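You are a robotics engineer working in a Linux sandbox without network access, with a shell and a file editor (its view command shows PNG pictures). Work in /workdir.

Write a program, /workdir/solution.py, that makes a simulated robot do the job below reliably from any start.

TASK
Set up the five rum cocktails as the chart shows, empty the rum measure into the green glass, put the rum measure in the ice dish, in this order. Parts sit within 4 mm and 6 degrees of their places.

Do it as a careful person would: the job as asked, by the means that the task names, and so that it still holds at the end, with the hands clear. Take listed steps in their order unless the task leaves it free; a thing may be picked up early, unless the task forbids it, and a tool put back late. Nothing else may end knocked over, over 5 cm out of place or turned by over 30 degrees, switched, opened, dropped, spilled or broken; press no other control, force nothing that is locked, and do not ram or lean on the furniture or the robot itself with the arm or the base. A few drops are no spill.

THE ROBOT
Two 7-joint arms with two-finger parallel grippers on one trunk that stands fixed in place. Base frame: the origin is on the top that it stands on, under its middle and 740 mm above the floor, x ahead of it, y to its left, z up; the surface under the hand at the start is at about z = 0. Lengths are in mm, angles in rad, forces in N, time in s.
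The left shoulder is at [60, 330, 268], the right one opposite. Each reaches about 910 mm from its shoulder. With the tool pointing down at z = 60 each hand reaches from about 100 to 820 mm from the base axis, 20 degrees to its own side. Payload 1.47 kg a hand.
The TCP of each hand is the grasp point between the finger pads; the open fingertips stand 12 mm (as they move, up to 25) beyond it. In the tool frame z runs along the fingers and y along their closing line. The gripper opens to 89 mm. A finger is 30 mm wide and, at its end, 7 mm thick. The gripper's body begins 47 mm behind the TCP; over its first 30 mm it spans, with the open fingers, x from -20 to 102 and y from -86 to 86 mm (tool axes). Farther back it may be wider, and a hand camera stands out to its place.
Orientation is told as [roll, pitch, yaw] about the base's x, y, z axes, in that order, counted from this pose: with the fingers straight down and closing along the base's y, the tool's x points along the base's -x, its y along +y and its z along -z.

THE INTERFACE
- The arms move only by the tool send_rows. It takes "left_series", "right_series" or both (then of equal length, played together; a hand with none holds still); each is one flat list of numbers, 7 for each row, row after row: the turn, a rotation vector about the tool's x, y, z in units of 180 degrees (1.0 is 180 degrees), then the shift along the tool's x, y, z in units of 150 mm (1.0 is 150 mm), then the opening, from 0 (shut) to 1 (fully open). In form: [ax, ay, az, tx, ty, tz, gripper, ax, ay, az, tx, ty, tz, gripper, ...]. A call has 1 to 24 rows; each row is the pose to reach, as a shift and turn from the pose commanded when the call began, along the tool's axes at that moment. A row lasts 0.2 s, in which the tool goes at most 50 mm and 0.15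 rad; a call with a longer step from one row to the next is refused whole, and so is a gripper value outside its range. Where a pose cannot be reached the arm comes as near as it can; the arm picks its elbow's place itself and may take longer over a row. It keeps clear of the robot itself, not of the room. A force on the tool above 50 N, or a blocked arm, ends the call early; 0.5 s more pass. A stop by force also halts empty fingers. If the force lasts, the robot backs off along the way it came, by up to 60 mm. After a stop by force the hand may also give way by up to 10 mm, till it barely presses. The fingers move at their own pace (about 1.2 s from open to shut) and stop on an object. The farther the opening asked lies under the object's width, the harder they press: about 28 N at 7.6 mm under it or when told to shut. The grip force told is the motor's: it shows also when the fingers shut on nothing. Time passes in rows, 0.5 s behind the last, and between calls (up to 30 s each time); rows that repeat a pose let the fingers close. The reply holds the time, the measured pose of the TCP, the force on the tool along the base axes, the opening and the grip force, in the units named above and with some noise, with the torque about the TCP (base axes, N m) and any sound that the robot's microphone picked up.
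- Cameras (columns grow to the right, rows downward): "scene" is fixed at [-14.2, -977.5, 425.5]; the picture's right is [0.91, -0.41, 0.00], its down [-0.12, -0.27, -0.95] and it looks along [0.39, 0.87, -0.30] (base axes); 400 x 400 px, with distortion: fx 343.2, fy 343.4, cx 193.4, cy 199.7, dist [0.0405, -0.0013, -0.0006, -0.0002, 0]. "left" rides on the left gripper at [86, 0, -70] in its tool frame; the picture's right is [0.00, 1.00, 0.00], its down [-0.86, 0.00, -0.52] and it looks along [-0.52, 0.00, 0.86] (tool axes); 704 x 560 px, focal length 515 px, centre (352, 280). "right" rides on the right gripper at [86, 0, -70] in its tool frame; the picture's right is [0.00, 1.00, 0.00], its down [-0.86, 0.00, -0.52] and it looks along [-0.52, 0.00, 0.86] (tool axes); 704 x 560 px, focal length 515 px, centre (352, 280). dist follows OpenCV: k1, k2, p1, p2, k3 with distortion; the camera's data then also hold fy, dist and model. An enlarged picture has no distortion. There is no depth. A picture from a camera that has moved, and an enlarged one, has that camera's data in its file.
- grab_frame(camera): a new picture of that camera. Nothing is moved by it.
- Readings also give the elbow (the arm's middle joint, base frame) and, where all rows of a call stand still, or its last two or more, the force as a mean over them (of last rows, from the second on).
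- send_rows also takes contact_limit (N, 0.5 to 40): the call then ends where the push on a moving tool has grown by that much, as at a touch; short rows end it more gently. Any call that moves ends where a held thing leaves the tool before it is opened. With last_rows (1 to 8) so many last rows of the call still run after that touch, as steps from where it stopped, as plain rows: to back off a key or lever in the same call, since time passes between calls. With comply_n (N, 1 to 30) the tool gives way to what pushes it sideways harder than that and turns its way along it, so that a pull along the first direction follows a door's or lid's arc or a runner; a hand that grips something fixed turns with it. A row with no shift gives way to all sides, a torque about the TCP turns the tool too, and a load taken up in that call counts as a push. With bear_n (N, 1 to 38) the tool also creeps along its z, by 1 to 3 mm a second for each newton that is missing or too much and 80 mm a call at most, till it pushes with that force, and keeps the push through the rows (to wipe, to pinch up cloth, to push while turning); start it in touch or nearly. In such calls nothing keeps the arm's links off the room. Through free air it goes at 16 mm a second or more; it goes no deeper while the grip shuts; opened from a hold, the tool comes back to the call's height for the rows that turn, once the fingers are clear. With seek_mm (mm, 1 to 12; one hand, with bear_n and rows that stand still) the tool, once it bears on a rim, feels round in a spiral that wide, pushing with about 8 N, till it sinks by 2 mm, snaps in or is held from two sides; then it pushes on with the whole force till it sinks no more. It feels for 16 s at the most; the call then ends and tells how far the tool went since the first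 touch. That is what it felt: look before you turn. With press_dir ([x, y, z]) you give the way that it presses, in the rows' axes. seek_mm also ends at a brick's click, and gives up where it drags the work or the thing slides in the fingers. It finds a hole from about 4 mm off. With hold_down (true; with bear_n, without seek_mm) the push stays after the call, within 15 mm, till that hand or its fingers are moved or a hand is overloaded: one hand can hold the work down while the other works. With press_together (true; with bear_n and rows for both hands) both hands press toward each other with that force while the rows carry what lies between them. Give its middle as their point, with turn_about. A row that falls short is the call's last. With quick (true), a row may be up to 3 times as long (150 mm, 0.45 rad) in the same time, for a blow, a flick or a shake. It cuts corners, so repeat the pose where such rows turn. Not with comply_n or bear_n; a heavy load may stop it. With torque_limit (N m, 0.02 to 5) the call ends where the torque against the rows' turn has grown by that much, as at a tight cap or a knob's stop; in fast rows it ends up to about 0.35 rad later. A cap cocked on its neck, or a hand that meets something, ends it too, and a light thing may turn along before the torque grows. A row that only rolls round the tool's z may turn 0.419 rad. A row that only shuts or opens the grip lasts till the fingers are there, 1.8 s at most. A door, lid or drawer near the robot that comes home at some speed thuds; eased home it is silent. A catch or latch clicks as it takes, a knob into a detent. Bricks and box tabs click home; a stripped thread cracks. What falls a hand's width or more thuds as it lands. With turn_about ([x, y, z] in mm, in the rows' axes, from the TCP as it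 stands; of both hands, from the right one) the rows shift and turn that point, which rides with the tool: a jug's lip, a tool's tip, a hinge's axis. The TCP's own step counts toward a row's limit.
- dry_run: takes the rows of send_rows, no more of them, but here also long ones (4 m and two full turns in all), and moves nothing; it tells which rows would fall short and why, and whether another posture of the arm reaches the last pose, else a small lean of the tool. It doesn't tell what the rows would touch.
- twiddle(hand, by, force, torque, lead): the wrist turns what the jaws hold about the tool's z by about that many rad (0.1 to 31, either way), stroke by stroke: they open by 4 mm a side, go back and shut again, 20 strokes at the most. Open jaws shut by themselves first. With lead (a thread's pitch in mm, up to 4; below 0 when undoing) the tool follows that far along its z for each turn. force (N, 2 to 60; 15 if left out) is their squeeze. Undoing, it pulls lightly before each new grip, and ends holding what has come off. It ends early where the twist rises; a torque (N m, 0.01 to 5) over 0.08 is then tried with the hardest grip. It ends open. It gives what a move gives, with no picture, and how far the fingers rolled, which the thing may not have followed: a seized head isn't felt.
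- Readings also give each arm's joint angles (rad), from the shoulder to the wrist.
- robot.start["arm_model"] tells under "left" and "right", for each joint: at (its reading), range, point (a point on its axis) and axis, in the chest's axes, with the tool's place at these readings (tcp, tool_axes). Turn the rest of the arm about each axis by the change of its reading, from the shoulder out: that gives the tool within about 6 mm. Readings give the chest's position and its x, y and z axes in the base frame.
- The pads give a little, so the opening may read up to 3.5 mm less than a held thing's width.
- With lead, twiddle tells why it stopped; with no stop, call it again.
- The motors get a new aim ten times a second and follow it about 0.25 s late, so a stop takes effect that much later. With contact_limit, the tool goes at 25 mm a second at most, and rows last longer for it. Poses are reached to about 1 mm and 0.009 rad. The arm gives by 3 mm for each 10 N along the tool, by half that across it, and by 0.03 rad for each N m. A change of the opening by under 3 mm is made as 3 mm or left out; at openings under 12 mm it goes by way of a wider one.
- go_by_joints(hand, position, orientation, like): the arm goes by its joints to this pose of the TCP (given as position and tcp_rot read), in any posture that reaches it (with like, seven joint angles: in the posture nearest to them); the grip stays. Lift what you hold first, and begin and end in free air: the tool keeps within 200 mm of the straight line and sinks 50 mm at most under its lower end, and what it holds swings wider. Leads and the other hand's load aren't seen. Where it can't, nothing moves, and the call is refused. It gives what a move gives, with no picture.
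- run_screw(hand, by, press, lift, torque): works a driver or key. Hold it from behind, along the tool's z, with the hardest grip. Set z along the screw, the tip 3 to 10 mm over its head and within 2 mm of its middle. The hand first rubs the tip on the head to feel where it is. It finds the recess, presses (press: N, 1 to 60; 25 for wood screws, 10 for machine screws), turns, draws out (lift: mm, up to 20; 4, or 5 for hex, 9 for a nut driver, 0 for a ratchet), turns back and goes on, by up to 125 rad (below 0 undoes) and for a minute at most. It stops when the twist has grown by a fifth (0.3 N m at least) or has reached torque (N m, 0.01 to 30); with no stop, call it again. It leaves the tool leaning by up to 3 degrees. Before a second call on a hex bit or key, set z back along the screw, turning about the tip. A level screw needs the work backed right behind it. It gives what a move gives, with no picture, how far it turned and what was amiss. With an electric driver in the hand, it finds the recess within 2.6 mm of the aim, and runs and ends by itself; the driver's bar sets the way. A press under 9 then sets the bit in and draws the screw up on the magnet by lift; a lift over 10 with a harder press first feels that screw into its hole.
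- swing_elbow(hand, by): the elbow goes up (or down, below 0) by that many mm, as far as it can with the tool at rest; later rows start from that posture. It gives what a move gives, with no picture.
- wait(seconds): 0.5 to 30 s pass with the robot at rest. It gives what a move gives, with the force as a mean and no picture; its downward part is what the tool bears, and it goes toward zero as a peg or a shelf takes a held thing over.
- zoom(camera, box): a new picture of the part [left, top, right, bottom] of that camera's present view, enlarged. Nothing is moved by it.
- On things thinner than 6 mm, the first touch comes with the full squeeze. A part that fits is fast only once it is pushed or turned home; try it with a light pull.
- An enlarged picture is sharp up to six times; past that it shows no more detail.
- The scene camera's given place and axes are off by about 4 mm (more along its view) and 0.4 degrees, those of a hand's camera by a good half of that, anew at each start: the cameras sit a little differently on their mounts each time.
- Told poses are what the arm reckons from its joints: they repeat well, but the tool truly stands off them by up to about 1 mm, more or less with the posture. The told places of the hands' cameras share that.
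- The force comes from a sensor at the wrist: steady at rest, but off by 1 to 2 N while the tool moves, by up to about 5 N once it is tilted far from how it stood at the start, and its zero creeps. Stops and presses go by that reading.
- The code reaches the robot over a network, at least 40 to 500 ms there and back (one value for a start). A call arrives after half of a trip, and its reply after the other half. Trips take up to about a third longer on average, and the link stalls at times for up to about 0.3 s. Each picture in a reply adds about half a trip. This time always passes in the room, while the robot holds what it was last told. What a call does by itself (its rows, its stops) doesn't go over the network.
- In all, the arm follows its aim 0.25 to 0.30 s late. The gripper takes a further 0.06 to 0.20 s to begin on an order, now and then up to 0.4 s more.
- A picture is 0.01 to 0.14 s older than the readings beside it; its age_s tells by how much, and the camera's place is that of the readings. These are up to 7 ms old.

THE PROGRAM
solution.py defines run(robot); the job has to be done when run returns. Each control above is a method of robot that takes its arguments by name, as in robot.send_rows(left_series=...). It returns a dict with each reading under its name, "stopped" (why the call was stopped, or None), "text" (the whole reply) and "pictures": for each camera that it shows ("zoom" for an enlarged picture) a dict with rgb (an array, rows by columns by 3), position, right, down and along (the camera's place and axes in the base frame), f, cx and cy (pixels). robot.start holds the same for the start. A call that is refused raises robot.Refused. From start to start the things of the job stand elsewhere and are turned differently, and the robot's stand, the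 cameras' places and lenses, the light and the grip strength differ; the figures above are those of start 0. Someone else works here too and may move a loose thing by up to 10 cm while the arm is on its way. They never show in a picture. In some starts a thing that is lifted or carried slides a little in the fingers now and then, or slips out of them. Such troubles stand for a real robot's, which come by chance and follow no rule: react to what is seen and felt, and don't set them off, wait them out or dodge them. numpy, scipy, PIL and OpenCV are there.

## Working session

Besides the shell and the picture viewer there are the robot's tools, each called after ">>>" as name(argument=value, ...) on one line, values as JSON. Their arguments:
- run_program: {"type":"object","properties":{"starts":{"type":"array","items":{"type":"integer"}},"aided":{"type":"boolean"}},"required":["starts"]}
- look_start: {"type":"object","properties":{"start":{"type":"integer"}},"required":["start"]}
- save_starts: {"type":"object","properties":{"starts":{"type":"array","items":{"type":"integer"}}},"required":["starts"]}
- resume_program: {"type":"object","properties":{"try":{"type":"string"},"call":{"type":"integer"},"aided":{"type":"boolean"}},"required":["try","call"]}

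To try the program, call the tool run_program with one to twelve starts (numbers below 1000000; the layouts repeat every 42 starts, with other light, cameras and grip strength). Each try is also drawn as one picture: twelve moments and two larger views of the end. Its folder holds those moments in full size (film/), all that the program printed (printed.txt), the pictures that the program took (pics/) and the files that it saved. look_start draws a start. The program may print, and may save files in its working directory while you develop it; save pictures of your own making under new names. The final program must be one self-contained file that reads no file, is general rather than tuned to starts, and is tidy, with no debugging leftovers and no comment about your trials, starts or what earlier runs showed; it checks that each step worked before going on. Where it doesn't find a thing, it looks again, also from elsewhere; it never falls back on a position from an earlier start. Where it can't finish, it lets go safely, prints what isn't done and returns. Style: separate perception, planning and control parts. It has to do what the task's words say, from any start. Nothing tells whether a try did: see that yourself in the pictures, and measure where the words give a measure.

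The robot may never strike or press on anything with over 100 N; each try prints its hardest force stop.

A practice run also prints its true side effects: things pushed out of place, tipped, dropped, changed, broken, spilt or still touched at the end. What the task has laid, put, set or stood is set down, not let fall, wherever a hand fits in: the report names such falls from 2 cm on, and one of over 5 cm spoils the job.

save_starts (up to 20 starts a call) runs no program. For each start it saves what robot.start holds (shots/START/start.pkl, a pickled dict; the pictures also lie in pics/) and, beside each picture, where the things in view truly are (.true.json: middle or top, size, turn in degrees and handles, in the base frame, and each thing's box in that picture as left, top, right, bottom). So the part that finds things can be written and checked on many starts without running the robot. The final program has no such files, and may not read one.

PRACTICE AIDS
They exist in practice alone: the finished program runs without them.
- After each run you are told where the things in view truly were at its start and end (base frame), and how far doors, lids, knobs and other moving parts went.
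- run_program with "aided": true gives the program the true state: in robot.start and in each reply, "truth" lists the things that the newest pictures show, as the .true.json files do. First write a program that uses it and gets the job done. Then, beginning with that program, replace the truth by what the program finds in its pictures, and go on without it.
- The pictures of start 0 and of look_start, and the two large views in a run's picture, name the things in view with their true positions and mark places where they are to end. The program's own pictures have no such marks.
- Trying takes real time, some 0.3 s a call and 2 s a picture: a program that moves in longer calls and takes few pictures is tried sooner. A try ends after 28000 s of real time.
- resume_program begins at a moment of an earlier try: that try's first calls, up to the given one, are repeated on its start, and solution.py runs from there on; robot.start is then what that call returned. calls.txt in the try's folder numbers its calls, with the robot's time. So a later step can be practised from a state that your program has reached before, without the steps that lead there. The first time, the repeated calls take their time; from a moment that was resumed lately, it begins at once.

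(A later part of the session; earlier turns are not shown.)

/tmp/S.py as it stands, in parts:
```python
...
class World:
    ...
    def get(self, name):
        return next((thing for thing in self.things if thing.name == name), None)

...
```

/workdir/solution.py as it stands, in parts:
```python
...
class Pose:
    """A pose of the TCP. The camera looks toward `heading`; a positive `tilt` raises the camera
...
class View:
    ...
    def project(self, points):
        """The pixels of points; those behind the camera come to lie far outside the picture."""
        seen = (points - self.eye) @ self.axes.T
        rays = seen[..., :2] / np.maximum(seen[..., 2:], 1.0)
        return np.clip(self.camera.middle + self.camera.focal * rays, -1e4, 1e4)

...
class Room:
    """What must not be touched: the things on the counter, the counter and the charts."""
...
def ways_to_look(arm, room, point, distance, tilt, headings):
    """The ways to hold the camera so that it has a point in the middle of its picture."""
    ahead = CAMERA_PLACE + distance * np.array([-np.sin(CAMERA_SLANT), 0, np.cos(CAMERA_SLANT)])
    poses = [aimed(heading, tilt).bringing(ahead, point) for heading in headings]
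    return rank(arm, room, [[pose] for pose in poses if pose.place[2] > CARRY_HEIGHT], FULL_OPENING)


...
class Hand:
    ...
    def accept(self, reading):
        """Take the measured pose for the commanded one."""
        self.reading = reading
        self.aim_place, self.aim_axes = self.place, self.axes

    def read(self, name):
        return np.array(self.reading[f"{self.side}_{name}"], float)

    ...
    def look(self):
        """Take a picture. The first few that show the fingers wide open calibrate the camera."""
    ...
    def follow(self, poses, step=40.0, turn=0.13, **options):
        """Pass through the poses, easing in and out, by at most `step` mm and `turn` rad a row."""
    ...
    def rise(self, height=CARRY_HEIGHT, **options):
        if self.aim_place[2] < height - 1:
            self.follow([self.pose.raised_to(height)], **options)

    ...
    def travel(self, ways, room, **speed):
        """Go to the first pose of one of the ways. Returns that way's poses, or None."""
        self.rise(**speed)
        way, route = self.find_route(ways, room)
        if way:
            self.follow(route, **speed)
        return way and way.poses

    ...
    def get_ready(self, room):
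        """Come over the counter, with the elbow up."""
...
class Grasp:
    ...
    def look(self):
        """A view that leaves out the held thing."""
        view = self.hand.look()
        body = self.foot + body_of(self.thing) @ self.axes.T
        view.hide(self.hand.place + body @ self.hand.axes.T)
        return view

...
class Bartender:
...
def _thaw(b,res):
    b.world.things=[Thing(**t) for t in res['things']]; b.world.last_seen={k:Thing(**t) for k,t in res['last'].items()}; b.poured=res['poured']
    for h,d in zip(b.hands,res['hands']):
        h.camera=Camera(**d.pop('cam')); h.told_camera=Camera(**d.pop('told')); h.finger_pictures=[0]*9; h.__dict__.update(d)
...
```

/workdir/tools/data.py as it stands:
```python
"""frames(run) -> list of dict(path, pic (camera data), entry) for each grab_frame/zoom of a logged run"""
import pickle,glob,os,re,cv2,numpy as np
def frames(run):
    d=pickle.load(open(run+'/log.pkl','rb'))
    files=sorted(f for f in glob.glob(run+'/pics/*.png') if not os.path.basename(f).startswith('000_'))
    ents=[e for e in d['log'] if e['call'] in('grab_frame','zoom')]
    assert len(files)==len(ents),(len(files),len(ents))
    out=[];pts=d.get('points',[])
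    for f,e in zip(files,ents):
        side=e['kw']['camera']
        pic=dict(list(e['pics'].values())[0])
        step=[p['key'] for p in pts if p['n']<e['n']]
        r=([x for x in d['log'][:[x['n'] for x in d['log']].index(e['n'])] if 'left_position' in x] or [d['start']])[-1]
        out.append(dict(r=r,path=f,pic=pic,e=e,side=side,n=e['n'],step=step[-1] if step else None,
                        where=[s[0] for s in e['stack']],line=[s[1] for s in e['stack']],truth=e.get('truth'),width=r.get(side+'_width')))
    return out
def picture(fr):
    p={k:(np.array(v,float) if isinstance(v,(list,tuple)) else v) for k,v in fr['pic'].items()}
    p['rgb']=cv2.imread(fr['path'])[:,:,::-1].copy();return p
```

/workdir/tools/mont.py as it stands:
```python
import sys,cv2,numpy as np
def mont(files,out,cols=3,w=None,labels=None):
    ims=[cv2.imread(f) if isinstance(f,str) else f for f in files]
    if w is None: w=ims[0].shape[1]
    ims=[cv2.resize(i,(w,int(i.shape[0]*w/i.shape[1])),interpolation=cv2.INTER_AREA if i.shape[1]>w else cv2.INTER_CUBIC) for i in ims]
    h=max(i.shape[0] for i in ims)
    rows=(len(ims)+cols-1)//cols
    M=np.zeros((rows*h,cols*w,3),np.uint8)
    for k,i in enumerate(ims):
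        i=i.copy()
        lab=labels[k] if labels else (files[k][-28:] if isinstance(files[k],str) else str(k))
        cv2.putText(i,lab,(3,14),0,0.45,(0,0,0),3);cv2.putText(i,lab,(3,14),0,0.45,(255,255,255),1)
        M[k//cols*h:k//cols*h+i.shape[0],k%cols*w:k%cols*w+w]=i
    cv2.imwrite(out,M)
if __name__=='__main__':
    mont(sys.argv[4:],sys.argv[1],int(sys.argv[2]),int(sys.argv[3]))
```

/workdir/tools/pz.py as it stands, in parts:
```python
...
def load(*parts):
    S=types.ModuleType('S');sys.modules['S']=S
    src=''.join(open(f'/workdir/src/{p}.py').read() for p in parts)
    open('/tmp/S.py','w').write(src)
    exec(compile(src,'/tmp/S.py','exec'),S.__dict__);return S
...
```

```bash
cd /workdir && cp -r src src_bak3 && cat tools/build.py tools/lg.py tools/inhand.py /tmp/v.py; ls runs | tail -30; ls /tmp/*.py; cat runs/027_start29/log.txt | tail -90
```

```text
"""build.py stub|dev|final [out] [RUNDIR CALL]  (resume at the step that began after CALL)"""
import sys,pickle
mode=sys.argv[1]
parts={'dev':['1_facts','2a_core','2b_find','3_planning','4_control','5_job','9_dev'],
       'final':['1_facts','2a_core','2b_find','3_planning','4_control','5_job']}[mode]
out=sys.argv[2] if len(sys.argv)>2 and sys.argv[2]!='-' else '/workdir/solution.py'
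s=''.join(open(f'/workdir/src/{p}.py').read() for p in parts)
if mode=='final': s=''.join(l for l in s.splitlines(True) if '#dev' not in l)
if len(sys.argv)>3:
    d=pickle.load(open(sys.argv[3]+'/log.pkl','rb'))
    p=[p for p in d['points'] if p['n']==int(sys.argv[4])][0]
    p['start']={k:d['start'][k] for k in('arm_model','chest position')}
    s=s.replace('_RESUME = None','_RESUME = '+repr(pickle.dumps(p)))
open(out,'w').write(s)
import sys,pickle
d=pickle.load(open(sys.argv[1]+'/log.pkl','rb'));a,b=int(sys.argv[2]),int(sys.argv[3]);mode=sys.argv[4] if len(sys.argv)>4 else 'j'
for e in d['log'][a-1:b]:
    if e["call"] in("refused","dry_run",'grab_frame','zoom'):
        if mode!='j':print(e['n'],e['call'],e['stack'][-2:])
        continue
    s='left' if 'left_series' in e['kw'] or e['kw'].get('hand')=='left' else 'right'
    if e['call']=='wait': s=last
    last=s
    if mode=='j': print(e['n'],e['time'],s[0],e[s+'_position'],e[s+'_tcp_rot'],e[s+'_joint angles'],e['stack'][-3][0],(e['stopped'] or '')[:30])
    else: print(e['n'],e['time'],s[0],e[s+'_position'],e[s+'_tcp_rot'],'F',e[s+'_contact_force'],'w',e[s+'_width'],e[s+'_finger_force'],e['stack'][-2][0],(e['stopped'] or '')[:30])
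"""inhand.py RUN [thr]: true pose of held things in the tool frame at each picture; prints changes"""
import sys;sys.path.insert(0,'/workdir/tools')
from pz import *
S=load('1_facts')
def held(f):
    tcp,T=tool_of(S,f['r'],f['side'])
    if f['r'][f['side']+'_finger_force']<1 or not f['truth']: return None
    c=[(np.linalg.norm(np.array(t['centre'])-tcp),t) for t in f['truth'] if 'centre' in t and t['size'][0]<70]
    if not c: return None
    d,t=min(c,key=lambda x:x[0])
    if d>60: return None
    return t,T.T@(np.array(t['centre'])-tcp),S.Pose.of(tcp,T)
if __name__=='__main__':
  for run in sys.argv[2:]:
    thr=float(sys.argv[1]);first={}
    for f in frames(run):
        h=held(f)
        if not h: continue
        t,c,p=h;key=(f['step'],t['name'])
        c0=first.setdefault(key,c)
        if np.abs(c-c0).max()>=thr or (thr>0 and t['tilt']>3 and f['step'][0]!='add_rum'): print(run[5:],f['n'],f['where'][-2:],t['name'],c,'d',c-c0,'tilt',t['tilt'],f"hand {p.tilt:.2f} z{p.place[2]:.0f} w{f['width']}")
import sys;sys.path.insert(0,'/workdir/tools')
from pz import *
S=load('1_facts','2a_core','2b_find');S.print=lambda *a:0
F=open_run(S,sys.argv[1]);k=float(sys.argv[2])
grid([cv2.putText(draw(F[int(n)]['view']()),n,(10,30),0,1,(0,0,255),2) for n in sys.argv[4:]],int(sys.argv[3]),k=k)
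022_start0
023_start0
024_start17
024_start26
024_start5
024_start8
025_start6
025_start9
026_start1
026_start10
026_start11
026_start12
026_start13
026_start29
026_start3
026_start33
026_start4
026_start7
027_start12
027_start13
027_start14
027_start15
027_start16
027_start29
027_start3
027_start33
027_start4
027_start6
027_start7
027_start9
/tmp/S.py
/tmp/an.py
/tmp/body.py
/tmp/chk.py
/tmp/chk2.py
/tmp/chk3.py
/tmp/chk4.py
/tmp/fin.py
/tmp/fing.py
/tmp/k1.py
/tmp/k2.py
/tmp/sol.py
/tmp/t1.py
/tmp/t10.py
/tmp/t11.py
/tmp/t12.py
/tmp/t13.py
/tmp/t14.py
/tmp/t15.py
/tmp/t16.py
/tmp/t17.py
/tmp/t18.py
/tmp/t19.py
/tmp/t2.py
/tmp/t20.py
/tmp/t21.py
/tmp/t22.py
/tmp/t23.py
/tmp/t23b.py
/tmp/t3.py
/tmp/t4.py
/tmp/t5.py
/tmp/t6.py
/tmp/t7.py
/tmp/t8.py
/tmp/t9.py
/tmp/v.py
[338]   insert [ 0. -0.  0.] True [ 0.54 -0.72 -0.2 ] [ 0.6 -0.3  0.6]
[341]   loc orange [-0.03  0.62  0.2 ] 0.0 s0.74 m0.74 v1.00
[341] == garnish yellow
[344] plan left 0.0 2.31
[348]   loc rack [ 0.22 -0.46 -1.01] -0.1 s0.82 m0.82 v1.00
[348]   loc pineapple [-0.27 -0.01 -0.01] 0.0 s0.79 m0.79 v1.00
[350]   loc pineapple [-0.17  0.95  0.35] 0.0 s0.85 m0.85 v1.00
[361]   loc yellow glass [-0.4   0.19  0.27] 0.0 s0.82 m0.82 v0.69
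[363]   loc yellow glass [0.08 0.12 0.45] 0.0 s0.74 m0.74 v0.57
[369]   insert [ 0. -0.  0.] True [ 0.24 -0.13 24.  ] [ 0.7 -0.6  1.1]
[373]   insert [-0.56  0.83 -0.  ] True [-0.39  0.61 23.7 ] [ 0.9 -0.5  0.6]
[376]   insert [ 0.56 -0.83  0.  ] True [ 0.84 -1.03 23.2 ] [ 0.6 -0.3  0.6]
[379]   insert [-1.11  1.66 -0.  ] True [-1.66  1.97 22.9 ] [ 0.6 -0.4  0.3]
[383]   insert [ 1.11 -1.66  0.  ] True [ 1.24 -1.93 22.5 ] [ 0.6 -0.3  0.5]
[386]   insert [-1.67  2.49 -0.  ] True [-1.46  2.27 22.2 ] [ 0.4 -0.4  1.2]
[389]   insert [ 1.67 -2.49  0.  ] True [ 0.94 -2.33 21.9 ] [ 0.7 -0.5  0.3]
[392]   insert [-2.23  3.32 -0.  ] True [-1.36  3.07 21.9 ] [ 0.8 -0.6  0.8]
[395]   insert [ 2.23 -3.32  0.  ] True [ 2.14 -3.33 21.3 ] [ 0.8 -0.5  0.3]
[396] Trouble: the pineapple does not go into its place.
[407] plan left 0.0 2.3
[411]   loc rack [ 0.36  0.56 -0.97] 0.1 s0.81 m0.81 v1.00
[411]   loc pineapple [ 0.09 -0.03  0.1 ] 0.0 s0.75 m0.75 v1.00
[413]   loc pineapple [-0.59  1.26  0.42] 0.0 s0.72 m0.72 v1.00
[423]   loc yellow glass [0.2  0.28 0.28] 0.0 s0.83 m0.83 v0.69
[425]   loc yellow glass [ 0.07 -0.48  0.54] 0.0 s0.77 m0.77 v0.59
[428]   insert [ 0. -0.  0.] True [-0.07 -0.24 20.7 ] [ 0.8 -0.8  0.3]
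[431]   insert [-0.56  0.83 -0.  ] True [-0.67  0.66 20.3 ] [ 1.1 -0.6  0.5]
[436]   insert [ 0.56 -0.83  0.  ] True [ 0.53 -0.84 19.8 ] [ 0.8 -0.8  0.7]
[440]   insert [-1.11  1.66 -0.  ] False [-0.97  1.66 -3.9 ] [ 0.7 -0.9  0.9]
[441] Trouble: the pineapple does not go into its place.
[452] plan left 0.0 2.3
[456]   loc rack [-0.58  0.13 -1.15] -0.1 s0.81 m0.81 v1.00
[456]   loc pineapple [ 0.54 -0.58  0.11] 0.0 s0.63 m0.63 v1.00
[458]   loc pineapple [-0.16  1.33  0.7 ] 0.0 s0.70 m0.70 v1.00
[468]   loc yellow glass [-0.21  0.21  0.28] 0.0 s0.83 m0.83 v0.69
[470]   loc yellow glass [-0.21 -0.27  0.58] 0.0 s0.76 m0.76 v0.58
[475]   insert [ 0. -0.  0.] True [ 0.48 -0.26 19.41] [ 0.7 -0.9  0.8]
[478]   insert [-0.56  0.83 -0.  ] True [-0.32  1.04 19.51] [ 0.7 -0.9  0.9]
[481]   insert [ 0.56 -0.83  0.  ] True [ 0.78 -1.06 19.41] [ 0.7 -0.9  1.1]
[484]   insert [-1.11  1.66 -0.  ] True [-1.12  1.84 19.31] [ 1.  -1.   0.8]
[487]   insert [ 1.11 -1.66  0.  ] True [ 1.38 -1.96 18.71] [ 1.  -0.9  0.9]
[492]   insert [-1.67  2.49 -0.  ] False [-1.32  2.34 -4.39] [ 1.  -0.9  0.6]
[493] Trouble: the pineapple does not go into its place.
[504] plan left 0.0 2.3
[508]   loc rack [ 0.39 -0.13 -0.85] 0.0 s0.75 m0.75 v1.00
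[508]   loc pineapple [-0.18 -1.14 -0.02] 0.0 s0.50 m0.50 v1.00
[510]   loc pineapple [-0.3   1.28  0.54] 0.0 s0.55 m0.55 v1.00
[520]   loc yellow glass [0.34 0.72 0.25] 0.0 s0.84 m0.84 v0.69
[522]   loc yellow glass [ 0.   -0.72  0.44] 0.0 s0.76 m0.76 v0.60
[526]   insert [ 0. -0.  0.] True [ 0.63 -0.   18.9 ] [ 1.1 -1.2  0.5]
[529]   insert [-0.56  0.83 -0.  ] True [-0.47  0.5  18.6 ] [ 0.8 -1.1  1.1]
[533]   insert [ 0.56 -0.83  0.  ] True [ 0.53 -0.7  18.6 ] [ 1.  -1.   0.7]
[537]   insert [-1.11  1.66 -0.  ] True [-0.77  1.6  18.6 ] [ 1.2 -0.8  1. ]
[543]   insert [ 1.11 -1.66  0.  ] True [ 1.03 -1.3  18.2 ] [ 1.2 -1.1  0.5]
[548]   insert [-1.67  2.49 -0.  ] False [-1.31  2.31 -4.4 ] [ 1.1 -0.8  0.6]
[549] Trouble: the pineapple does not go into its place.
[560] plan left 0.0 2.3
[564]   loc rack [ 0.27  0.1  -0.69] -0.0 s0.84 m0.84 v1.00
[564]   loc pineapple [-0.14  1.36 -0.05] 0.0 s0.67 m0.67 v1.00
[566]   loc pineapple [-0.42  2.5   0.51] 0.0 s0.45 m0.45 v1.00
[576]   loc yellow glass [-0.22  0.45  0.37] 0.0 s0.84 m0.84 v0.69
[578]   loc yellow glass [ 0.1  -0.34  0.49] 0.0 s0.78 m0.78 v0.57
[581]   insert [ 0. -0.  0.] True [ 0.65 -0.16 18.  ] [ 1.3 -0.8  1. ]
[584]   insert [-0.56  0.83 -0.  ] True [-0.85  0.84 17.8 ] [ 1.3 -0.7  0.9]
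[587]   insert [ 0.56 -0.83  0.  ] True [ 0.75 -1.06 17.5 ] [ 1.  -0.9  1. ]
[590]   insert [-1.11  1.66 -0.  ] True [-1.02  1.79 17.5 ] [ 1.3 -0.7  0.9]
[593]   insert [ 1.11 -1.66  0.  ] True [ 0.88 -2.01 17.4 ] [ 1.3 -0.8  1.3]
[596]   insert [-1.67  2.49 -0.  ] True [-1.22  2.89 17.3 ] [ 1.2 -0.7  1.1]
[599]   insert [ 1.67 -2.49  0.  ] True [ 1.38 -2.81 16.8 ] [ 1.2 -0.8  1. ]
[602]   insert [-2.23  3.32 -0.  ] True [-2.12  3.09 16.9 ] [ 1.1 -0.8  1.1]
[605]   insert [ 2.23 -3.32  0.  ] True [ 2.28 -3.11 16.5 ] [ 1.1 -0.8  1. ]
[606] Trouble: the pineapple does not go into its place.
[617] plan left 0.0 2.29
[621]   loc rack [ 0.15 -0.38 -0.67] 0.0 s0.84 m0.84 v1.00
[621]   loc pineapple [ 0.81 -3.23  0.06] 0.0 s0.63 m0.63 v1.00
[623]   loc pineapple [-0.6   2.68  0.1 ] 0.0 s0.44 m0.44 v1.00
[633]   loc yellow glass [-0.04  0.22  0.26] 0.0 s0.84 m0.84 v0.69
[635]   loc yellow glass [ 0.28 -0.14  0.44] 0.0 s0.75 m0.75 v0.58
[639]   insert [ 0. -0.  0.] True [-0.08 -0.76 17.  ] [ 1.2 -0.4  1.3]
[645]   insert [-0.56  0.83 -0.  ] True [-0.05  0.89 17.1 ] [ 1.3 -0.4  1.3]
[648]   insert [ 0.56 -0.83  0.  ] True [ 1.15 -0.81 16.8 ] [ 1.  -0.2  1.1]
[653]   insert [-1.11  1.66 -0.  ] True [-1.48  2.14 16.5 ] [ 1.1 -0.5  1.1]
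[657]   insert [ 1.11 -1.66  0.  ] True [ 1.32 -1.76 16.2 ] [ 1.5 -0.6  0.3]
[660]   insert [-1.67  2.49 -0.  ] True [-1.68  2.14 16.1 ] [ 1.1 -0.6  0.9]
[664]   insert [ 1.67 -2.49  0.  ] True [ 1.42 -2.36 15.7 ] [ 1.1 -0.7  0.8]
[668]   insert [-2.23  3.32 -0.  ] False [-2.65  3.19 -4.9 ] [ 1.1 -0.5  0.5]
[669] Trouble: the pineapple does not go into its place.
[669] == stand_clear
[681] Not done: put the pineapple on the yellow glass; put the lemon on the red glass; pour the rum and put the measure into the dish
real 1621s {'go_by_joints': 35, 'dry_run': 51, 'send_rows': 1272, 'grab_frame': 145}
```

```bash
cd /workdir && cat tools/pz.py; cat > /tmp/p1.py <<'E'
import sys,pickle,numpy as np
d=pickle.load(open(sys.argv[1]+'/log.pkl','rb'))
a,b=int(sys.argv[2]),int(sys.argv[3]); names=sys.argv[4:]
for e in d['log'][a-1:b]:
    t=e.get('truth')
    s='left' if 'left_series' in e['kw'] or e['kw'].get('hand')=='left' or e['kw'].get('camera')=='left' else 'right'
    print(e['n'],e['call'],list(e['pics']),e.get(s+'_position'),e.get(s+'_tcp_rot'),e.get(s+'_contact_force'),e.get(s+'_width'),e.get(s+'_finger_force'))
    if t:
        for x in (t if isinstance(t,list) else [t]):
            if isinstance(x,dict) and any(n in x.get('name','') for n in names): print('    ',{k:v for k,v in x.items() if k not in('box','boxes')})
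E
python3 /tmp/p1.py runs/027_start29 348 380 pineapple yellow
```

```text
"""perception test helpers"""
import sys,types,glob,pickle,json,cv2,numpy as np
sys.path.insert(0,'/workdir/tools')
from data import frames,picture
from mont import mont
np.set_printoptions(precision=2,suppress=True,linewidth=170)
def load(*parts):
    S=types.ModuleType('S');sys.modules['S']=S
    src=''.join(open(f'/workdir/src/{p}.py').read() for p in parts)
    open('/tmp/S.py','w').write(src)
    exec(compile(src,'/tmp/S.py','exec'),S.__dict__);return S
def tool_of(S,r,side):
    return np.array(r[side+'_position'],float),S.Rotation.from_euler('xyz',r[side+'_tcp_rot']).as_matrix()@S.TOOL_DOWN
def view_of(S,fr,cam=None):
    p=picture(fr);t=tool_of(S,fr['r'],fr['side'])
    v=S.View(p['rgb'],cam or S.Camera.as_told(p,*t),*t);v.hide_fingers(fr['width']);return v
def start_view(S,n,side,cal=True):
    d=pickle.load(open(f'/workdir/shots/{n}/start.pkl','rb'))
    p={k:(np.array(v) if isinstance(v,(list,tuple)) else v) for k,v in d['pictures'][side].items()}
    t=tool_of(S,d,side);c=S.Camera.as_told(p,*t)
    if cal: c=S.calibrated(c,[p['rgb']])
    v=S.View(p['rgb'],c,*t);v.hide_fingers(d[side+'_width'])
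    v.truth=json.load(open(glob.glob(f'/workdir/shots/{n}/pics/*{side}.true.json')[0]));return v
def load_run(S,run):
    F=frames('/workdir/runs/'+run);cams={}
    for side in('left','right'):
        G=[f for f in F if f['side']==side and f['step'] and f['step'][0]=='survey' and f['width']>88]
        cams[side]=S.calibrated(S.Camera.as_told(picture(G[0]),*tool_of(S,G[0]['r'],side)),[picture(f)['rgb'] for f in G])
    for f in F: f['view']=lambda f=f: view_of(S,f,cams[f['side']])
    return F,cams
RUNS=['024_start26','024_start5','024_start8','024_start17','020_start0','020_start2']
def draw(view,solids=(),origin=None,axes=None,im=None,col=(0,255,0),k=1):
    if im is None:
        im=cv2.resize((view.rgb*(0.6+0.4*view.clear[...,None])).astype(np.uint8)[:,:,::-1],None,fx=k,fy=k,interpolation=cv2.INTER_CUBIC)
    if solids:
        P=view.outline([(origin+c@axes.T,s) for c,s in solids])[0]
        for u in (view.project(P)+0.5)*k-0.5: cv2.circle(im,(int(u[0]*8),int(u[1]*8)),8,col,-1,cv2.LINE_AA,3)
    return im
def rect(v,o,u,w,hu,hw,s,grid=10):
    a=np.arange(-hu*s,hu*s+1)/s;b=np.arange(-hw*s,hw*s+1)/s
    P=np.array(o,float)+a[None,:,None]*np.array(u)+b[::-1,None,None]*np.array(w)
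    uv=v.project(P).astype(np.float32)
    im=np.clip(cv2.remap(v.rgb,uv,None,cv2.INTER_CUBIC),0,255).astype(np.uint8)[:,:,::-1].copy()
    if grid:
        ov=im.copy()
        for x in range(-int(hu//grid)*grid,int(hu)+1,grid): cv2.line(ov,(int((x+hu)*s),0),(int((x+hu)*s),9999),(255,255,0) if x else (255,0,255),1)
        for y in range(-int(hw//grid)*grid,int(hw)+1,grid): cv2.line(ov,(0,int((hw-y)*s)),(9999,int((hw-y)*s)),(255,255,0) if y else (255,0,255),1)
        im=cv2.addWeighted(im,.6,ov,.4,0)
    return im
def tr(f,name): return [t for t in f['truth'] if t['name'].startswith(name)]
NAMES={'glass':'glass','measure':'rum measure','board':'tasting board','dish':'dish','rack':'garnish rack','ice':'ice block'}
def truths(T,kind):
    """list of (foot,yaw,name) from truth entries"""
    out={}
    for t in T:
        n=t['name']
        if n==NAMES.get(kind) or (kind=='glass' and n.endswith('glass')) or n.startswith(kind+' w'):
            p=np.array([*t.get('centre',t.get('top'))[:2],t.get('foot_top_z',[0])[0]],float)
            out[tuple(p)]=(p,np.radians(t['yaw']),n)
        if kind=='rack' and n=='orange wheel' and t['foot_top_z'][0]==5 and not any(x['name']=='garnish rack' for x in T):
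            a=np.radians(t['yaw']);p=np.array([t['centre'][0]+68*np.sin(a),t['centre'][1]-68*np.cos(a),0]);out[tuple(p)]=(p,a,'rack')
    return list(out.values())
def load_sets(S):
    out=[]
    for a,d,t in pickle.load(open('/tmp/sets.pkl','rb')):
        v=S.View.__new__(S.View);v.__dict__.update(d);v.camera=S.Camera(**d['camera'])
        out.append((a,v,t['things'] if isinstance(t,dict) else t))
    return out
def wake(v):
    import copy
    w=copy.copy(v);w.rgb=v.rgb.astype(np.float32);w.clear=v.clear.astype(np.float32);return w
def open_run(S,run):
    run=run if '/' in run else '/workdir/runs/'+run
    F=frames(run);pts=pickle.load(open(run+'/log.pkl','rb'))['points']
    cams={s:S.Camera(**h['cam']) for s,h in zip(('left','right'),pts[-1]['hands'])}
    for f in F: f['view']=lambda f=f: view_of(S,f,cams[f['side']])
    return {f['n']:f for f in F}
def grid(ims,cols,path='/tmp/o.png',k=1):
    ims=[cv2.resize(i,None,fx=k,fy=k,interpolation=cv2.INTER_AREA) for i in ims] if k!=1 else list(ims)
    ims+=[ims[0]*0]*(-len(ims)%cols)
    cv2.imwrite(path,np.vstack([np.hstack(ims[i:i+cols]) for i in range(0,len(ims),cols)]))
def nearest_truth(f,words):
    tcp=np.array(f['r'][f['side']+'_position'])
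    t=min((t for t in f['truth'] if 'centre' in t and any(w in t['name'] for w in words)),key=lambda t:np.hypot(*(np.array(t['centre'])-tcp)[:2]))
    return t,np.array([*t['centre'][:2],t['foot_top_z'][0]],float),np.radians(t['yaw'])
def crop(im,v,p,w,h,k=1):
    u=((v.project(np.array(p,float))+0.5)*k).astype(int);im=cv2.copyMakeBorder(im,h,h,w,w,0)
    x,y=np.clip(u[0],0,704*k),np.clip(u[1],0,560*k)
    return im[y+h//2:y+h//2+h,x+w//2:x+w//2+w].copy()
348 grab_frame ['left'] None None None None None
     {'name': 'yellow glass', 'centre': [343.0, 145.0, 54.0], 'size': [58.0, 58.0, 82.0], 'yaw': -85.0, 'tilt': 0, 'foot_top_z': [13.0, 95.0]}
     {'name': 'pineapple wedge', 'centre': [314.0, -70.0, 27.0], 'size': [50.0, 7.0, 44.0], 'yaw': -87.0, 'tilt': 0, 'foot_top_z': [5.0, 49.0]}
349 send_rows [] [313.6, -71.6, 86.6] [0.0, -0.003, 1.621] [0.4, -0.3, 0.4] 17.9 0.0
     {'name': 'yellow glass', 'centre': [343.0, 145.0, 54.0], 'size': [58.0, 58.0, 82.0], 'yaw': -85.0, 'tilt': 0, 'foot_top_z': [13.0, 95.0]}
     {'name': 'pineapple wedge', 'centre': [314.0, -70.0, 27.0], 'size': [50.0, 7.0, 44.0], 'yaw': -87.0, 'tilt': 0, 'foot_top_z': [5.0, 49.0]}
350 grab_frame ['left'] None None None None None
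     {'name': 'pineapple wedge', 'centre': [314.0, -70.0, 27.0], 'size': [50.0, 7.0, 44.0], 'yaw': -87.0, 'tilt': 0, 'foot_top_z': [5.0, 49.0]}
351 send_rows [] [313.2, -70.8, 86.9] [0.0, -0.003, 1.621] [0.4, -0.3, 0.5] 17.9 0.0
     {'name': 'pineapple wedge', 'centre': [314.0, -70.0, 27.0], 'size': [50.0, 7.0, 44.0], 'yaw': -87.0, 'tilt': 0, 'foot_top_z': [5.0, 49.0]}
352 send_rows [] [312.9, -70.8, 59.7] [0.0, -0.003, 1.621] [0.7, -0.5, 0.5] 17.9 0.0
     {'name': 'pineapple wedge', 'centre': [314.0, -70.0, 27.0], 'size': [50.0, 7.0, 44.0], 'yaw': -87.0, 'tilt': 0, 'foot_top_z': [5.0, 49.0]}
353 send_rows [] [314.5, -69.8, 60.1] [0.0, -0.003, 1.621] [0.6, -0.4, 0.5] 17.9 0.1
     {'name': 'pineapple wedge', 'centre': [314.0, -70.0, 27.0], 'size': [50.0, 7.0, 44.0], 'yaw': -87.0, 'tilt': 0, 'foot_top_z': [5.0, 49.0]}
354 send_rows [] [313.7, -69.8, 59.1] [0.0, -0.003, 1.621] [0.5, -0.5, 0.5] 17.9 0.0
     {'name': 'pineapple wedge', 'centre': [314.0, -70.0, 27.0], 'size': [50.0, 7.0, 44.0], 'yaw': -87.0, 'tilt': 0, 'foot_top_z': [5.0, 49.0]}
355 send_rows [] [313.6, -69.8, 59.1] [0.0, -0.003, 1.621] [0.4, -0.5, 0.6] 6.7 3.5
     {'name': 'pineapple wedge', 'centre': [314.0, -70.0, 27.0], 'size': [50.0, 7.0, 44.0], 'yaw': -87.0, 'tilt': 0, 'foot_top_z': [5.0, 49.0]}
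356 grab_frame ['left'] None None None None None
     {'name': 'pineapple wedge', 'centre': [314.0, -70.0, 27.0], 'size': [50.0, 7.0, 44.0], 'yaw': -87.0, 'tilt': 0, 'foot_top_z': [5.0, 49.0]}
357 send_rows [] [314.0, -69.7, 77.5] [0.0, -0.003, 1.621] [0.6, -0.5, 0.2] 6.7 2.9
     {'name': 'pineapple wedge', 'centre': [314.0, -70.0, 45.0], 'size': [50.0, 7.0, 44.0], 'yaw': -87.0, 'tilt': 0, 'foot_top_z': [23.0, 67.0]}
358 send_rows [] [313.0, -69.4, 191.4] [0.0, -0.003, 1.621] [0.6, -0.6, 0.1] 6.7 2.8
     {'name': 'pineapple wedge', 'centre': [313.0, -70.0, 159.0], 'size': [50.0, 7.0, 44.0], 'yaw': -87.0, 'tilt': 0, 'foot_top_z': [137.0, 181.0]}
359 dry_run [] None None None None None
     {'name': 'pineapple wedge', 'centre': [313.0, -70.0, 159.0], 'size': [50.0, 7.0, 44.0], 'yaw': -87.0, 'tilt': 0, 'foot_top_z': [137.0, 181.0]}
360 send_rows [] [358.2, 120.4, 190.0] [0.005, 0.004, 2.159] [0.7, -0.5, 0.2] 6.7 3.4
     {'name': 'pineapple wedge', 'centre': [359.0, 120.0, 158.0], 'size': [50.0, 7.0, 44.0], 'yaw': -56.0, 'tilt': 0, 'foot_top_z': [136.0, 180.0]}
361 grab_frame ['left'] None None None None None
     {'name': 'yellow glass', 'centre': [343.0, 145.0, 54.0], 'size': [58.0, 58.0, 82.0], 'yaw': -85.0, 'tilt': 0, 'foot_top_z': [13.0, 95.0]}
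     {'name': 'pineapple wedge', 'centre': [359.0, 120.0, 158.0], 'size': [50.0, 7.0, 44.0], 'yaw': -56.0, 'tilt': 0, 'foot_top_z': [136.0, 180.0]}
362 send_rows [] [358.2, 120.6, 157.9] [0.005, 0.003, 2.157] [0.7, -0.3, 0.4] 6.7 2.9
     {'name': 'yellow glass', 'centre': [343.0, 145.0, 54.0], 'size': [58.0, 58.0, 82.0], 'yaw': -85.0, 'tilt': 0, 'foot_top_z': [13.0, 95.0]}
     {'name': 'pineapple wedge', 'centre': [359.0, 120.0, 126.0], 'size': [50.0, 7.0, 44.0], 'yaw': -56.0, 'tilt': 0, 'foot_top_z': [104.0, 148.0]}
363 grab_frame ['left'] None None None None None
     {'name': 'yellow glass', 'centre': [343.0, 145.0, 54.0], 'size': [58.0, 58.0, 82.0], 'yaw': -85.0, 'tilt': 0, 'foot_top_z': [13.0, 95.0]}
     {'name': 'pineapple wedge', 'centre': [359.0, 120.0, 126.0], 'size': [50.0, 7.0, 44.0], 'yaw': -56.0, 'tilt': 0, 'foot_top_z': [104.0, 148.0]}
364 send_rows [] [358.2, 120.6, 158.0] [0.005, 0.003, 2.157] [0.7, -0.3, 0.3] 6.7 3.2
     {'name': 'yellow glass', 'centre': [343.0, 145.0, 54.0], 'size': [58.0, 58.0, 82.0], 'yaw': -85.0, 'tilt': 0, 'foot_top_z': [13.0, 95.0]}
     {'name': 'pineapple wedge', 'centre': [359.0, 120.0, 126.0], 'size': [50.0, 7.0, 44.0], 'yaw': -56.0, 'tilt': 0, 'foot_top_z': [104.0, 148.0]}
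365 send_rows [] [358.2, 122.2, 153.1] [0.005, 0.003, 2.157] [0.6, -0.5, 0.4] 6.7 3.0
     {'name': 'yellow glass', 'centre': [343.0, 145.0, 54.0], 'size': [58.0, 58.0, 82.0], 'yaw': -85.0, 'tilt': 0, 'foot_top_z': [13.0, 95.0]}
     {'name': 'pineapple wedge', 'centre': [359.0, 122.0, 121.0], 'size': [50.0, 7.0, 44.0], 'yaw': -56.0, 'tilt': 0, 'foot_top_z': [99.0, 143.0]}
366 send_rows [] [358.6, 121.3, 153.1] [0.005, 0.003, 2.157] [0.5, -0.4, 0.3] 6.7 3.0
     {'name': 'yellow glass', 'centre': [343.0, 145.0, 54.0], 'size': [58.0, 58.0, 82.0], 'yaw': -85.0, 'tilt': 0, 'foot_top_z': [13.0, 95.0]}
     {'name': 'pineapple wedge', 'centre': [359.0, 121.0, 121.0], 'size': [50.0, 7.0, 44.0], 'yaw': -56.0, 'tilt': 0, 'foot_top_z': [99.0, 143.0]}
367 send_rows [] [358.0, 122.1, 152.0] [0.005, 0.003, 2.157] [0.5, -0.4, 0.4] 6.7 3.7
     {'name': 'yellow glass', 'centre': [343.0, 145.0, 54.0], 'size': [58.0, 58.0, 82.0], 'yaw': -85.0, 'tilt': 0, 'foot_top_z': [13.0, 95.0]}
     {'name': 'pineapple wedge', 'centre': [359.0, 121.0, 120.0], 'size': [50.0, 7.0, 44.0], 'yaw': -56.0, 'tilt': 0, 'foot_top_z': [98.0, 142.0]}
368 send_rows [] [358.2, 122.0, 152.1] [0.005, 0.003, 2.157] [0.8, -0.4, 0.4] 6.7 3.0
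     {'name': 'yellow glass', 'centre': [343.0, 145.0, 54.0], 'size': [58.0, 58.0, 82.0], 'yaw': -85.0, 'tilt': 0, 'foot_top_z': [13.0, 95.0]}
     {'name': 'pineapple wedge', 'centre': [359.0, 121.0, 120.0], 'size': [50.0, 7.0, 44.0], 'yaw': -56.0, 'tilt': 0, 'foot_top_z': [98.0, 142.0]}
369 send_rows [] [358.5, 121.6, 149.1] [0.005, 0.003, 2.157] [0.7, -0.6, 1.1] 6.7 3.0
     {'name': 'yellow glass', 'centre': [343.0, 145.0, 54.0], 'size': [58.0, 58.0, 82.0], 'yaw': -85.0, 'tilt': 0, 'foot_top_z': [13.0, 95.0]}
     {'name': 'pineapple wedge', 'centre': [359.0, 121.0, 117.0], 'size': [50.0, 7.0, 44.0], 'yaw': -56.0, 'tilt': 0, 'foot_top_z': [95.0, 139.0]}
370 send_rows [] [358.3, 121.9, 152.1] [0.005, 0.003, 2.157] [0.6, -0.4, 0.4] 6.7 3.4
     {'name': 'yellow glass', 'centre': [343.0, 145.0, 54.0], 'size': [58.0, 58.0, 82.0], 'yaw': -85.0, 'tilt': 0, 'foot_top_z': [13.0, 95.0]}
     {'name': 'pineapple wedge', 'centre': [359.0, 121.0, 120.0], 'size': [50.0, 7.0, 44.0], 'yaw': -56.0, 'tilt': 0, 'foot_top_z': [98.0, 142.0]}
371 send_rows [] [358.1, 121.9, 152.8] [0.005, 0.003, 2.157] [0.8, -0.4, 0.4] 6.7 2.2
     {'name': 'yellow glass', 'centre': [343.0, 145.0, 54.0], 'size': [58.0, 58.0, 82.0], 'yaw': -85.0, 'tilt': 0, 'foot_top_z': [13.0, 95.0]}
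     {'name': 'pineapple wedge', 'centre': [359.0, 121.0, 121.0], 'size': [50.0, 7.0, 44.0], 'yaw': -56.0, 'tilt': 0, 'foot_top_z': [99.0, 143.0]}
372 send_rows [] [357.8, 122.8, 152.5] [0.005, 0.003, 2.157] [0.8, -0.5, 0.4] 6.7 2.6
     {'name': 'yellow glass', 'centre': [343.0, 145.0, 54.0], 'size': [58.0, 58.0, 82.0], 'yaw': -85.0, 'tilt': 0, 'foot_top_z': [13.0, 95.0]}
     {'name': 'pineapple wedge', 'centre': [358.0, 122.0, 120.0], 'size': [50.0, 7.0, 44.0], 'yaw': -56.0, 'tilt': 0, 'foot_top_z': [99.0, 142.0]}
373 send_rows [] [357.9, 122.3, 148.8] [0.005, 0.002, 2.157] [0.9, -0.5, 0.6] 6.7 3.5
     {'name': 'yellow glass', 'centre': [343.0, 145.0, 54.0], 'size': [58.0, 58.0, 82.0], 'yaw': -85.0, 'tilt': 0, 'foot_top_z': [13.0, 95.0]}
     {'name': 'pineapple wedge', 'centre': [358.0, 122.0, 117.0], 'size': [50.0, 7.0, 44.0], 'yaw': -56.0, 'tilt': 0, 'foot_top_z': [95.0, 139.0]}
374 send_rows [] [357.4, 122.8, 152.3] [0.005, 0.003, 2.157] [0.9, -0.4, 0.3] 6.7 2.6
     {'name': 'yellow glass', 'centre': [343.0, 145.0, 54.0], 'size': [58.0, 58.0, 82.0], 'yaw': -85.0, 'tilt': 0, 'foot_top_z': [13.0, 95.0]}
     {'name': 'pineapple wedge', 'centre': [358.0, 122.0, 121.0], 'size': [50.0, 7.0, 44.0], 'yaw': -56.0, 'tilt': 0, 'foot_top_z': [99.0, 142.0]}
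375 send_rows [] [358.9, 120.8, 153.2] [0.005, 0.003, 2.157] [0.8, -0.2, 0.5] 6.7 2.9
     {'name': 'yellow glass', 'centre': [343.0, 145.0, 54.0], 'size': [58.0, 58.0, 82.0], 'yaw': -85.0, 'tilt': 0, 'foot_top_z': [13.0, 95.0]}
     {'name': 'pineapple wedge', 'centre': [359.0, 120.0, 121.0], 'size': [50.0, 7.0, 44.0], 'yaw': -56.0, 'tilt': 0, 'foot_top_z': [100.0, 143.0]}
376 send_rows [] [359.1, 120.7, 148.3] [0.005, 0.003, 2.157] [0.6, -0.3, 0.6] 6.7 2.7
     {'name': 'yellow glass', 'centre': [343.0, 145.0, 54.0], 'size': [58.0, 58.0, 82.0], 'yaw': -85.0, 'tilt': 0, 'foot_top_z': [13.0, 95.0]}
     {'name': 'pineapple wedge', 'centre': [360.0, 120.0, 117.0], 'size': [50.0, 7.0, 44.0], 'yaw': -56.0, 'tilt': 1, 'foot_top_z': [95.0, 139.0]}
377 send_rows [] [359.2, 120.6, 153.7] [0.005, 0.003, 2.157] [0.8, -0.4, 0.4] 6.7 2.6
     {'name': 'yellow glass', 'centre': [343.0, 145.0, 54.0], 'size': [58.0, 58.0, 82.0], 'yaw': -85.0, 'tilt': 0, 'foot_top_z': [13.0, 95.0]}
     {'name': 'pineapple wedge', 'centre': [360.0, 120.0, 122.0], 'size': [50.0, 7.0, 44.0], 'yaw': -56.0, 'tilt': 1, 'foot_top_z': [100.0, 145.0]}
378 send_rows [] [357.2, 123.3, 152.6] [0.005, 0.003, 2.157] [0.8, -0.4, 0.4] 6.7 3.3
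     {'name': 'yellow glass', 'centre': [343.0, 145.0, 54.0], 'size': [58.0, 58.0, 82.0], 'yaw': -85.0, 'tilt': 0, 'foot_top_z': [13.0, 95.0]}
     {'name': 'pineapple wedge', 'centre': [358.0, 123.0, 121.0], 'size': [50.0, 7.0, 44.0], 'yaw': -56.0, 'tilt': 1, 'foot_top_z': [99.0, 143.0]}
379 send_rows [] [356.6, 123.7, 148.0] [0.005, 0.003, 2.157] [0.6, -0.4, 0.3] 6.7 2.2
     {'name': 'yellow glass', 'centre': [343.0, 145.0, 54.0], 'size': [58.0, 58.0, 82.0], 'yaw': -85.0, 'tilt': 0, 'foot_top_z': [13.0, 95.0]}
     {'name': 'pineapple wedge', 'centre': [357.0, 123.0, 117.0], 'size': [50.0, 7.0, 44.0], 'yaw': -56.0, 'tilt': 1, 'foot_top_z': [95.0, 139.0]}
380 send_rows [] [356.5, 124.0, 152.3] [0.005, 0.003, 2.157] [0.6, -0.4, 0.5] 6.7 2.2
     {'name': 'yellow glass', 'centre': [343.0, 145.0, 54.0], 'size': [58.0, 58.0, 82.0], 'yaw': -85.0, 'tilt': 0, 'foot_top_z': [13.0, 95.0]}
     {'name': 'pineapple wedge', 'centre': [357.0, 123.0, 121.0], 'size': [50.0, 7.0, 44.0], 'yaw': -56.0, 'tilt': 1, 'foot_top_z': [99.0, 144.0]}
```

```bash
cd /workdir && for f in runs/02[4-7]*/log.txt; do awk -v R=$f '/== /{step=$3" "$4} /insert/ && step ~ /garnish/ {n[step]++; last[step]=$0} END{printf "%s ", R; for(s in n) printf "%s:%d ", substr(s,9), n[s]; print ""}' $f; done; cat > /tmp/p2.py <<'E'
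import sys,pickle,glob,numpy as np
# final resting radial of each fruit relative to its glass, by truth
rows={}
for run in sorted(glob.glob('/workdir/runs/02[4-7]*')):
    try: d=pickle.load(open(run+'/log.pkl','rb'))
    except Exception: continue
    G={};F={}
    for e in d['log']:
        for x in e.get('truth') or []:
            if x['name'].endswith('glass'): G[x['name']]=x
            if 'wheel' in x['name'] or 'wedge' in x['name']:
                if 85<x['centre'][2]<97 and e['call']=='grab_frame':
                    g=min(G.values(),key=lambda g:np.hypot(*(np.array(g['centre'])-x['centre'])[:2]))
                    F[g['name']]=(x['name'],np.hypot(*(np.array(g['centre'])-x['centre'])[:2]),x['centre'][2],x['tilt'],tuple(x['size']),tuple(g['size']))
    for k,v in F.items(): rows.setdefault(v[0],[]).append(v[1:])
for k,v in rows.items():
    print(k,len(v),np.round([x[0] for x in v],1),np.mean([x[0] for x in v]),set(x[1] for x in v),[x[2] for x in v],set(x[3] for x in v),set(x[4] for x in v))
E
python3 /tmp/p2.py
```

```text
runs/024_start17/log.txt 
runs/024_start26/log.txt 
runs/024_start5/log.txt 
runs/024_start8/log.txt 
runs/025_start6/log.txt 
runs/025_start9/log.txt yellow:2 blue:1 red:1 orange:1 green:1 
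runs/026_start1/log.txt yellow:2 blue:1 red:1 orange:1 green:1 
runs/026_start10/log.txt yellow:2 blue:1 red:1 orange:1 green:1 
runs/026_start11/log.txt yellow:2 blue:1 red:1 orange:1 green:1 
runs/026_start12/log.txt 
runs/026_start13/log.txt blue:1 orange:1 green:1 
runs/026_start29/log.txt yellow:2 blue:2 red:1 orange:1 green:1 
runs/026_start3/log.txt yellow:1 blue:1 red:1 orange:19 green:1 
runs/026_start33/log.txt yellow:1 blue:25 red:26 orange:1 green:9 
runs/026_start4/log.txt blue:1 orange:1 green:1 
runs/026_start7/log.txt blue:1 green:7 
runs/027_start12/log.txt 
runs/027_start13/log.txt yellow:2 blue:1 red:1 orange:1 green:1 
runs/027_start14/log.txt yellow:3 blue:1 red:1 orange:1 green:1 
runs/027_start15/log.txt 
runs/027_start16/log.txt yellow:4 blue:1 red:1 orange:1 green:1 
runs/027_start29/log.txt yellow:42 blue:1 orange:1 green:1 
runs/027_start3/log.txt 
runs/027_start33/log.txt yellow:2 blue:1 red:1 orange:1 green:1 
runs/027_start4/log.txt yellow:4 blue:1 red:1 orange:1 green:1 
runs/027_start6/log.txt yellow:1 blue:1 red:1 orange:1 green:1 
runs/027_start7/log.txt yellow:2 blue:1 red:1 orange:1 green:1 
runs/027_start9/log.txt yellow:4 blue:1 red:1 orange:1 green:1 
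lime wheel 45 [27.8 26.9 27.8 27.8 28.3 28.3 27.3 27.3 28.4 27.7 28.2 27.3 28.5 27.9
 27.7 27.7 27.2 27.7 28.  28.  28.3 27.6 50.6 51.1 27.8 52.5 26.9 26.2
 27.7 27.5 26.6 26.9 27.6 28.  28.  28.3 27.8 26.9 26.8 27.7 26.8 26.9
 26.9 27.7 27.7] 29.169245474750966 {92.0, 95.0} [2, 2, 2, 2, 2, 2, 2, 2, 2, 2, 2, 2, 2, 2, 2, 2, 2, 2, 2, 2, 2, 2, 10, 13, 2, 5, 2, 2, 2, 2, 2, 2, 2, 2, 2, 2, 2, 2, 2, 2, 2, 2, 2, 2, 2] {(44.0, 7.0, 43.0)} {(58.0, 58.0, 82.0)}
orange wheel 22 [27.3 27.8 27.7 28.2 28.3 26.9 27.9 28.2 27.8 27.5 26.9 26.9 27.3 27.
 27.2 26.2 28.  26.4 27.3 28.2 26.9 27.7] 27.436233280046608 {92.0} [2, 2, 2, 2, 2, 2, 2, 2, 2, 2, 2, 2, 2, 2, 2, 2, 2, 2, 2, 2, 2, 2] {(56.0, 7.0, 55.0)} {(58.0, 58.0, 82.0)}
lemon wheel 20 [27.8 27.8 26.9 27.3 27.7 28.2 26.6 27.3 27.5 27.6  3.2 28.2 27.7 28.
 29.  27.8 26.9 26.8 27.8 27.7] 26.377971537390426 {96.0, 92.0} [2, 2, 2, 2, 2, 2, 2, 2, 2, 2, 1, 2, 2, 2, 2, 2, 2, 2, 2, 2] {(50.0, 7.0, 49.0)} {(58.0, 58.0, 82.0)}
pineapple wedge 16 [27.3 27.7 28.2 26.6 27.3 26.6  9.2  9.4 27.  27.2 26.9 27.8 27.3 27.7
 27.3 26.9] 25.026109536084952 {93.0} [2, 2, 2, 2, 2, 2, 0, 1, 2, 2, 2, 2, 2, 2, 2, 2] {(50.0, 7.0, 44.0)} {(58.0, 58.0, 82.0)}
```

```bash
cd /workdir && cat > tools/exp.py <<'E'
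"""exp.py RUNDIR STEPCALL FILE: solution = dev parts + FILE's explore(b, L), world thawed from a checkpoint"""
import sys,pickle
s=''.join(open(f'/workdir/src/{p}.py').read() for p in ['1_facts','2a_core','2b_find','3_planning','4_control','5_job','9_dev'])
d=pickle.load(open(sys.argv[1]+'/log.pkl','rb'))
p=[p for p in d['points'] if p['n']==int(sys.argv[2])][0]
p['start']={k:d['start'][k] for k in('arm_model','chest position')}
s=s.replace('_RESUME = None','_RESUME = '+repr(pickle.dumps(p)))
s+=open(sys.argv[3]).read()+'''
def _run(L):
    b=Bartender(L); res=_pickle.loads(_RESUME); _thaw(b,res)
    explore(b,L)
'''
open('/workdir/solution.py','w').write(s)
E
cat > /tmp/e1.py <<'E'

def explore(b,L):
    l,r=b.hands
    l.accept(L.start); l.opening=6.3; l.parked=False
    back=l.pose
    l.rise(300)
    l.follow([Pose(np.array([350,200,300.]),np.pi)])
    r.get_ready(Room(b.world))
    c=l.place-[0,0,35]
    ways=ways_to_look(r.arm,Room(b.world),c,230,-0.8,[np.pi/2])
    print(len(ways)); r.travel(ways,Room(b.world))
    v=r.look(); u=v.project(c); print(u,l.place,r.place)
    L.zoom(camera='right',box=[float(u[0]-80),float(u[1]-64),float(u[0]+80),float(u[1]+64)])
E
python3 tools/exp.py runs/027_start29 341 /tmp/e1.py
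```

```text
(no output)
```

>>> resume_program(try="runs/027_start29", call=368, aided=true)

```text
start 29: the program ran to its end; ended at 598 s after 7 calls; force stops 0; side effects: fl fruit is still touched; picture: runs/028_start29/film.png
truly, at the start (base frame, mm): tasting board middle [325.0, 235.0, 11.0], turned -86.0 degrees; ice block middle [371.0, 613.0, 20.0], turned -179.0 degrees; lime wheel middle [348.0, -68.0, 27.0], turned -87.0 degrees; blue glass middle [456.0, 409.0, 41.0], turned 84.0 degrees; ice block middle [312.0, 603.0, 20.0], turned -172.0 degrees; lime wheel middle [280.0, -72.0, 27.0], turned -87.0 degrees; orange glass middle [479.0, 221.0, 41.0], turned 24.0 degrees; ice block middle [381.0, 554.0, 20.0], turned -165.0 degrees; orange wheel middle [416.0, -65.0, 33.0], turned -87.0 degrees; pineapple wedge middle [314.0, -70.0, 27.0], turned -87.0 degrees; red glass middle [484.0, 322.0, 41.0], turned 162.0 degrees; lemon wheel middle [382.0, -67.0, 30.0], turned -87.0 degrees; rum measure middle [129.0, 579.0, 28.0], turned -148.0 degrees; dish top [347.0, 579.0, 4.0], turned -170.0 degrees; ice dish middle [347.0, 579.0, 7.0], turned -170.0 degrees; garnish rack middle [348.0, -68.0, 9.0], turned -87.0 degrees
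truly, at the end (base frame, mm): tasting board middle [325.0, 235.0, 11.0], turned -86.0 degrees; green glass middle [324.0, 420.0, 54.0], turned -60.0 degrees; ice block middle [325.0, 421.0, 43.0], turned -171.0 degrees; lime wheel middle [340.0, 397.0, 92.0], turned -56.0 degrees; blue glass middle [330.0, 328.0, 54.0], turned 28.0 degrees; ice block middle [337.0, 235.0, 43.0], turned 144.0 degrees; lime wheel middle [346.0, 305.0, 92.0], turned -56.0 degrees; orange glass middle [336.0, 236.0, 54.0], turned 69.0 degrees; ice block middle [332.0, 328.0, 43.0], turned -151.0 degrees; orange wheel middle [352.0, 213.0, 92.0], turned -56.0 degrees; yellow glass middle [343.0, 145.0, 54.0], turned -85.0 degrees; pineapple wedge middle [350.0, 199.0, 269.0], turned 0.0 degrees; red glass middle [349.0, 52.0, 54.0], turned -108.0 degrees; lemon wheel middle [382.0, -67.0, 30.0], turned -87.0 degrees; rum measure middle [129.0, 579.0, 28.0], turned -148.0 degrees; dish top [347.0, 579.0, 4.0], turned -170.0 degrees
[347] [360.14 281.14] [349.9 199.4 300.9] [349.5  86.7 329.5]
```

```bash
cd /workdir && ls runs/028_start29/pics; cat runs/028_start29/log.txt; cat runs/028_start29/pics/*zoom*.json | head -50
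```

```text
419_right.json
419_right.png
420_zoom.json
420_zoom.png
[344] 1
[347] [360.14 281.14] [349.9 199.4 300.9] [349.5  86.7 329.5]
real 19s {'send_rows': 13, 'go_by_joints': 3, 'dry_run': 0, 'grab_frame': 1, 'zoom': 1}
{"position": [349.0, -23.3, 318.0], "right": [-1.0, 0.0035, -0.0009], "down": [-0.0002, 0.2311, 0.9729], "along": [0.0035, 0.9729, -0.231], "f": 2254.5, "cx": 316.6, "cy": 275.2, "age_s": 0.021}
```

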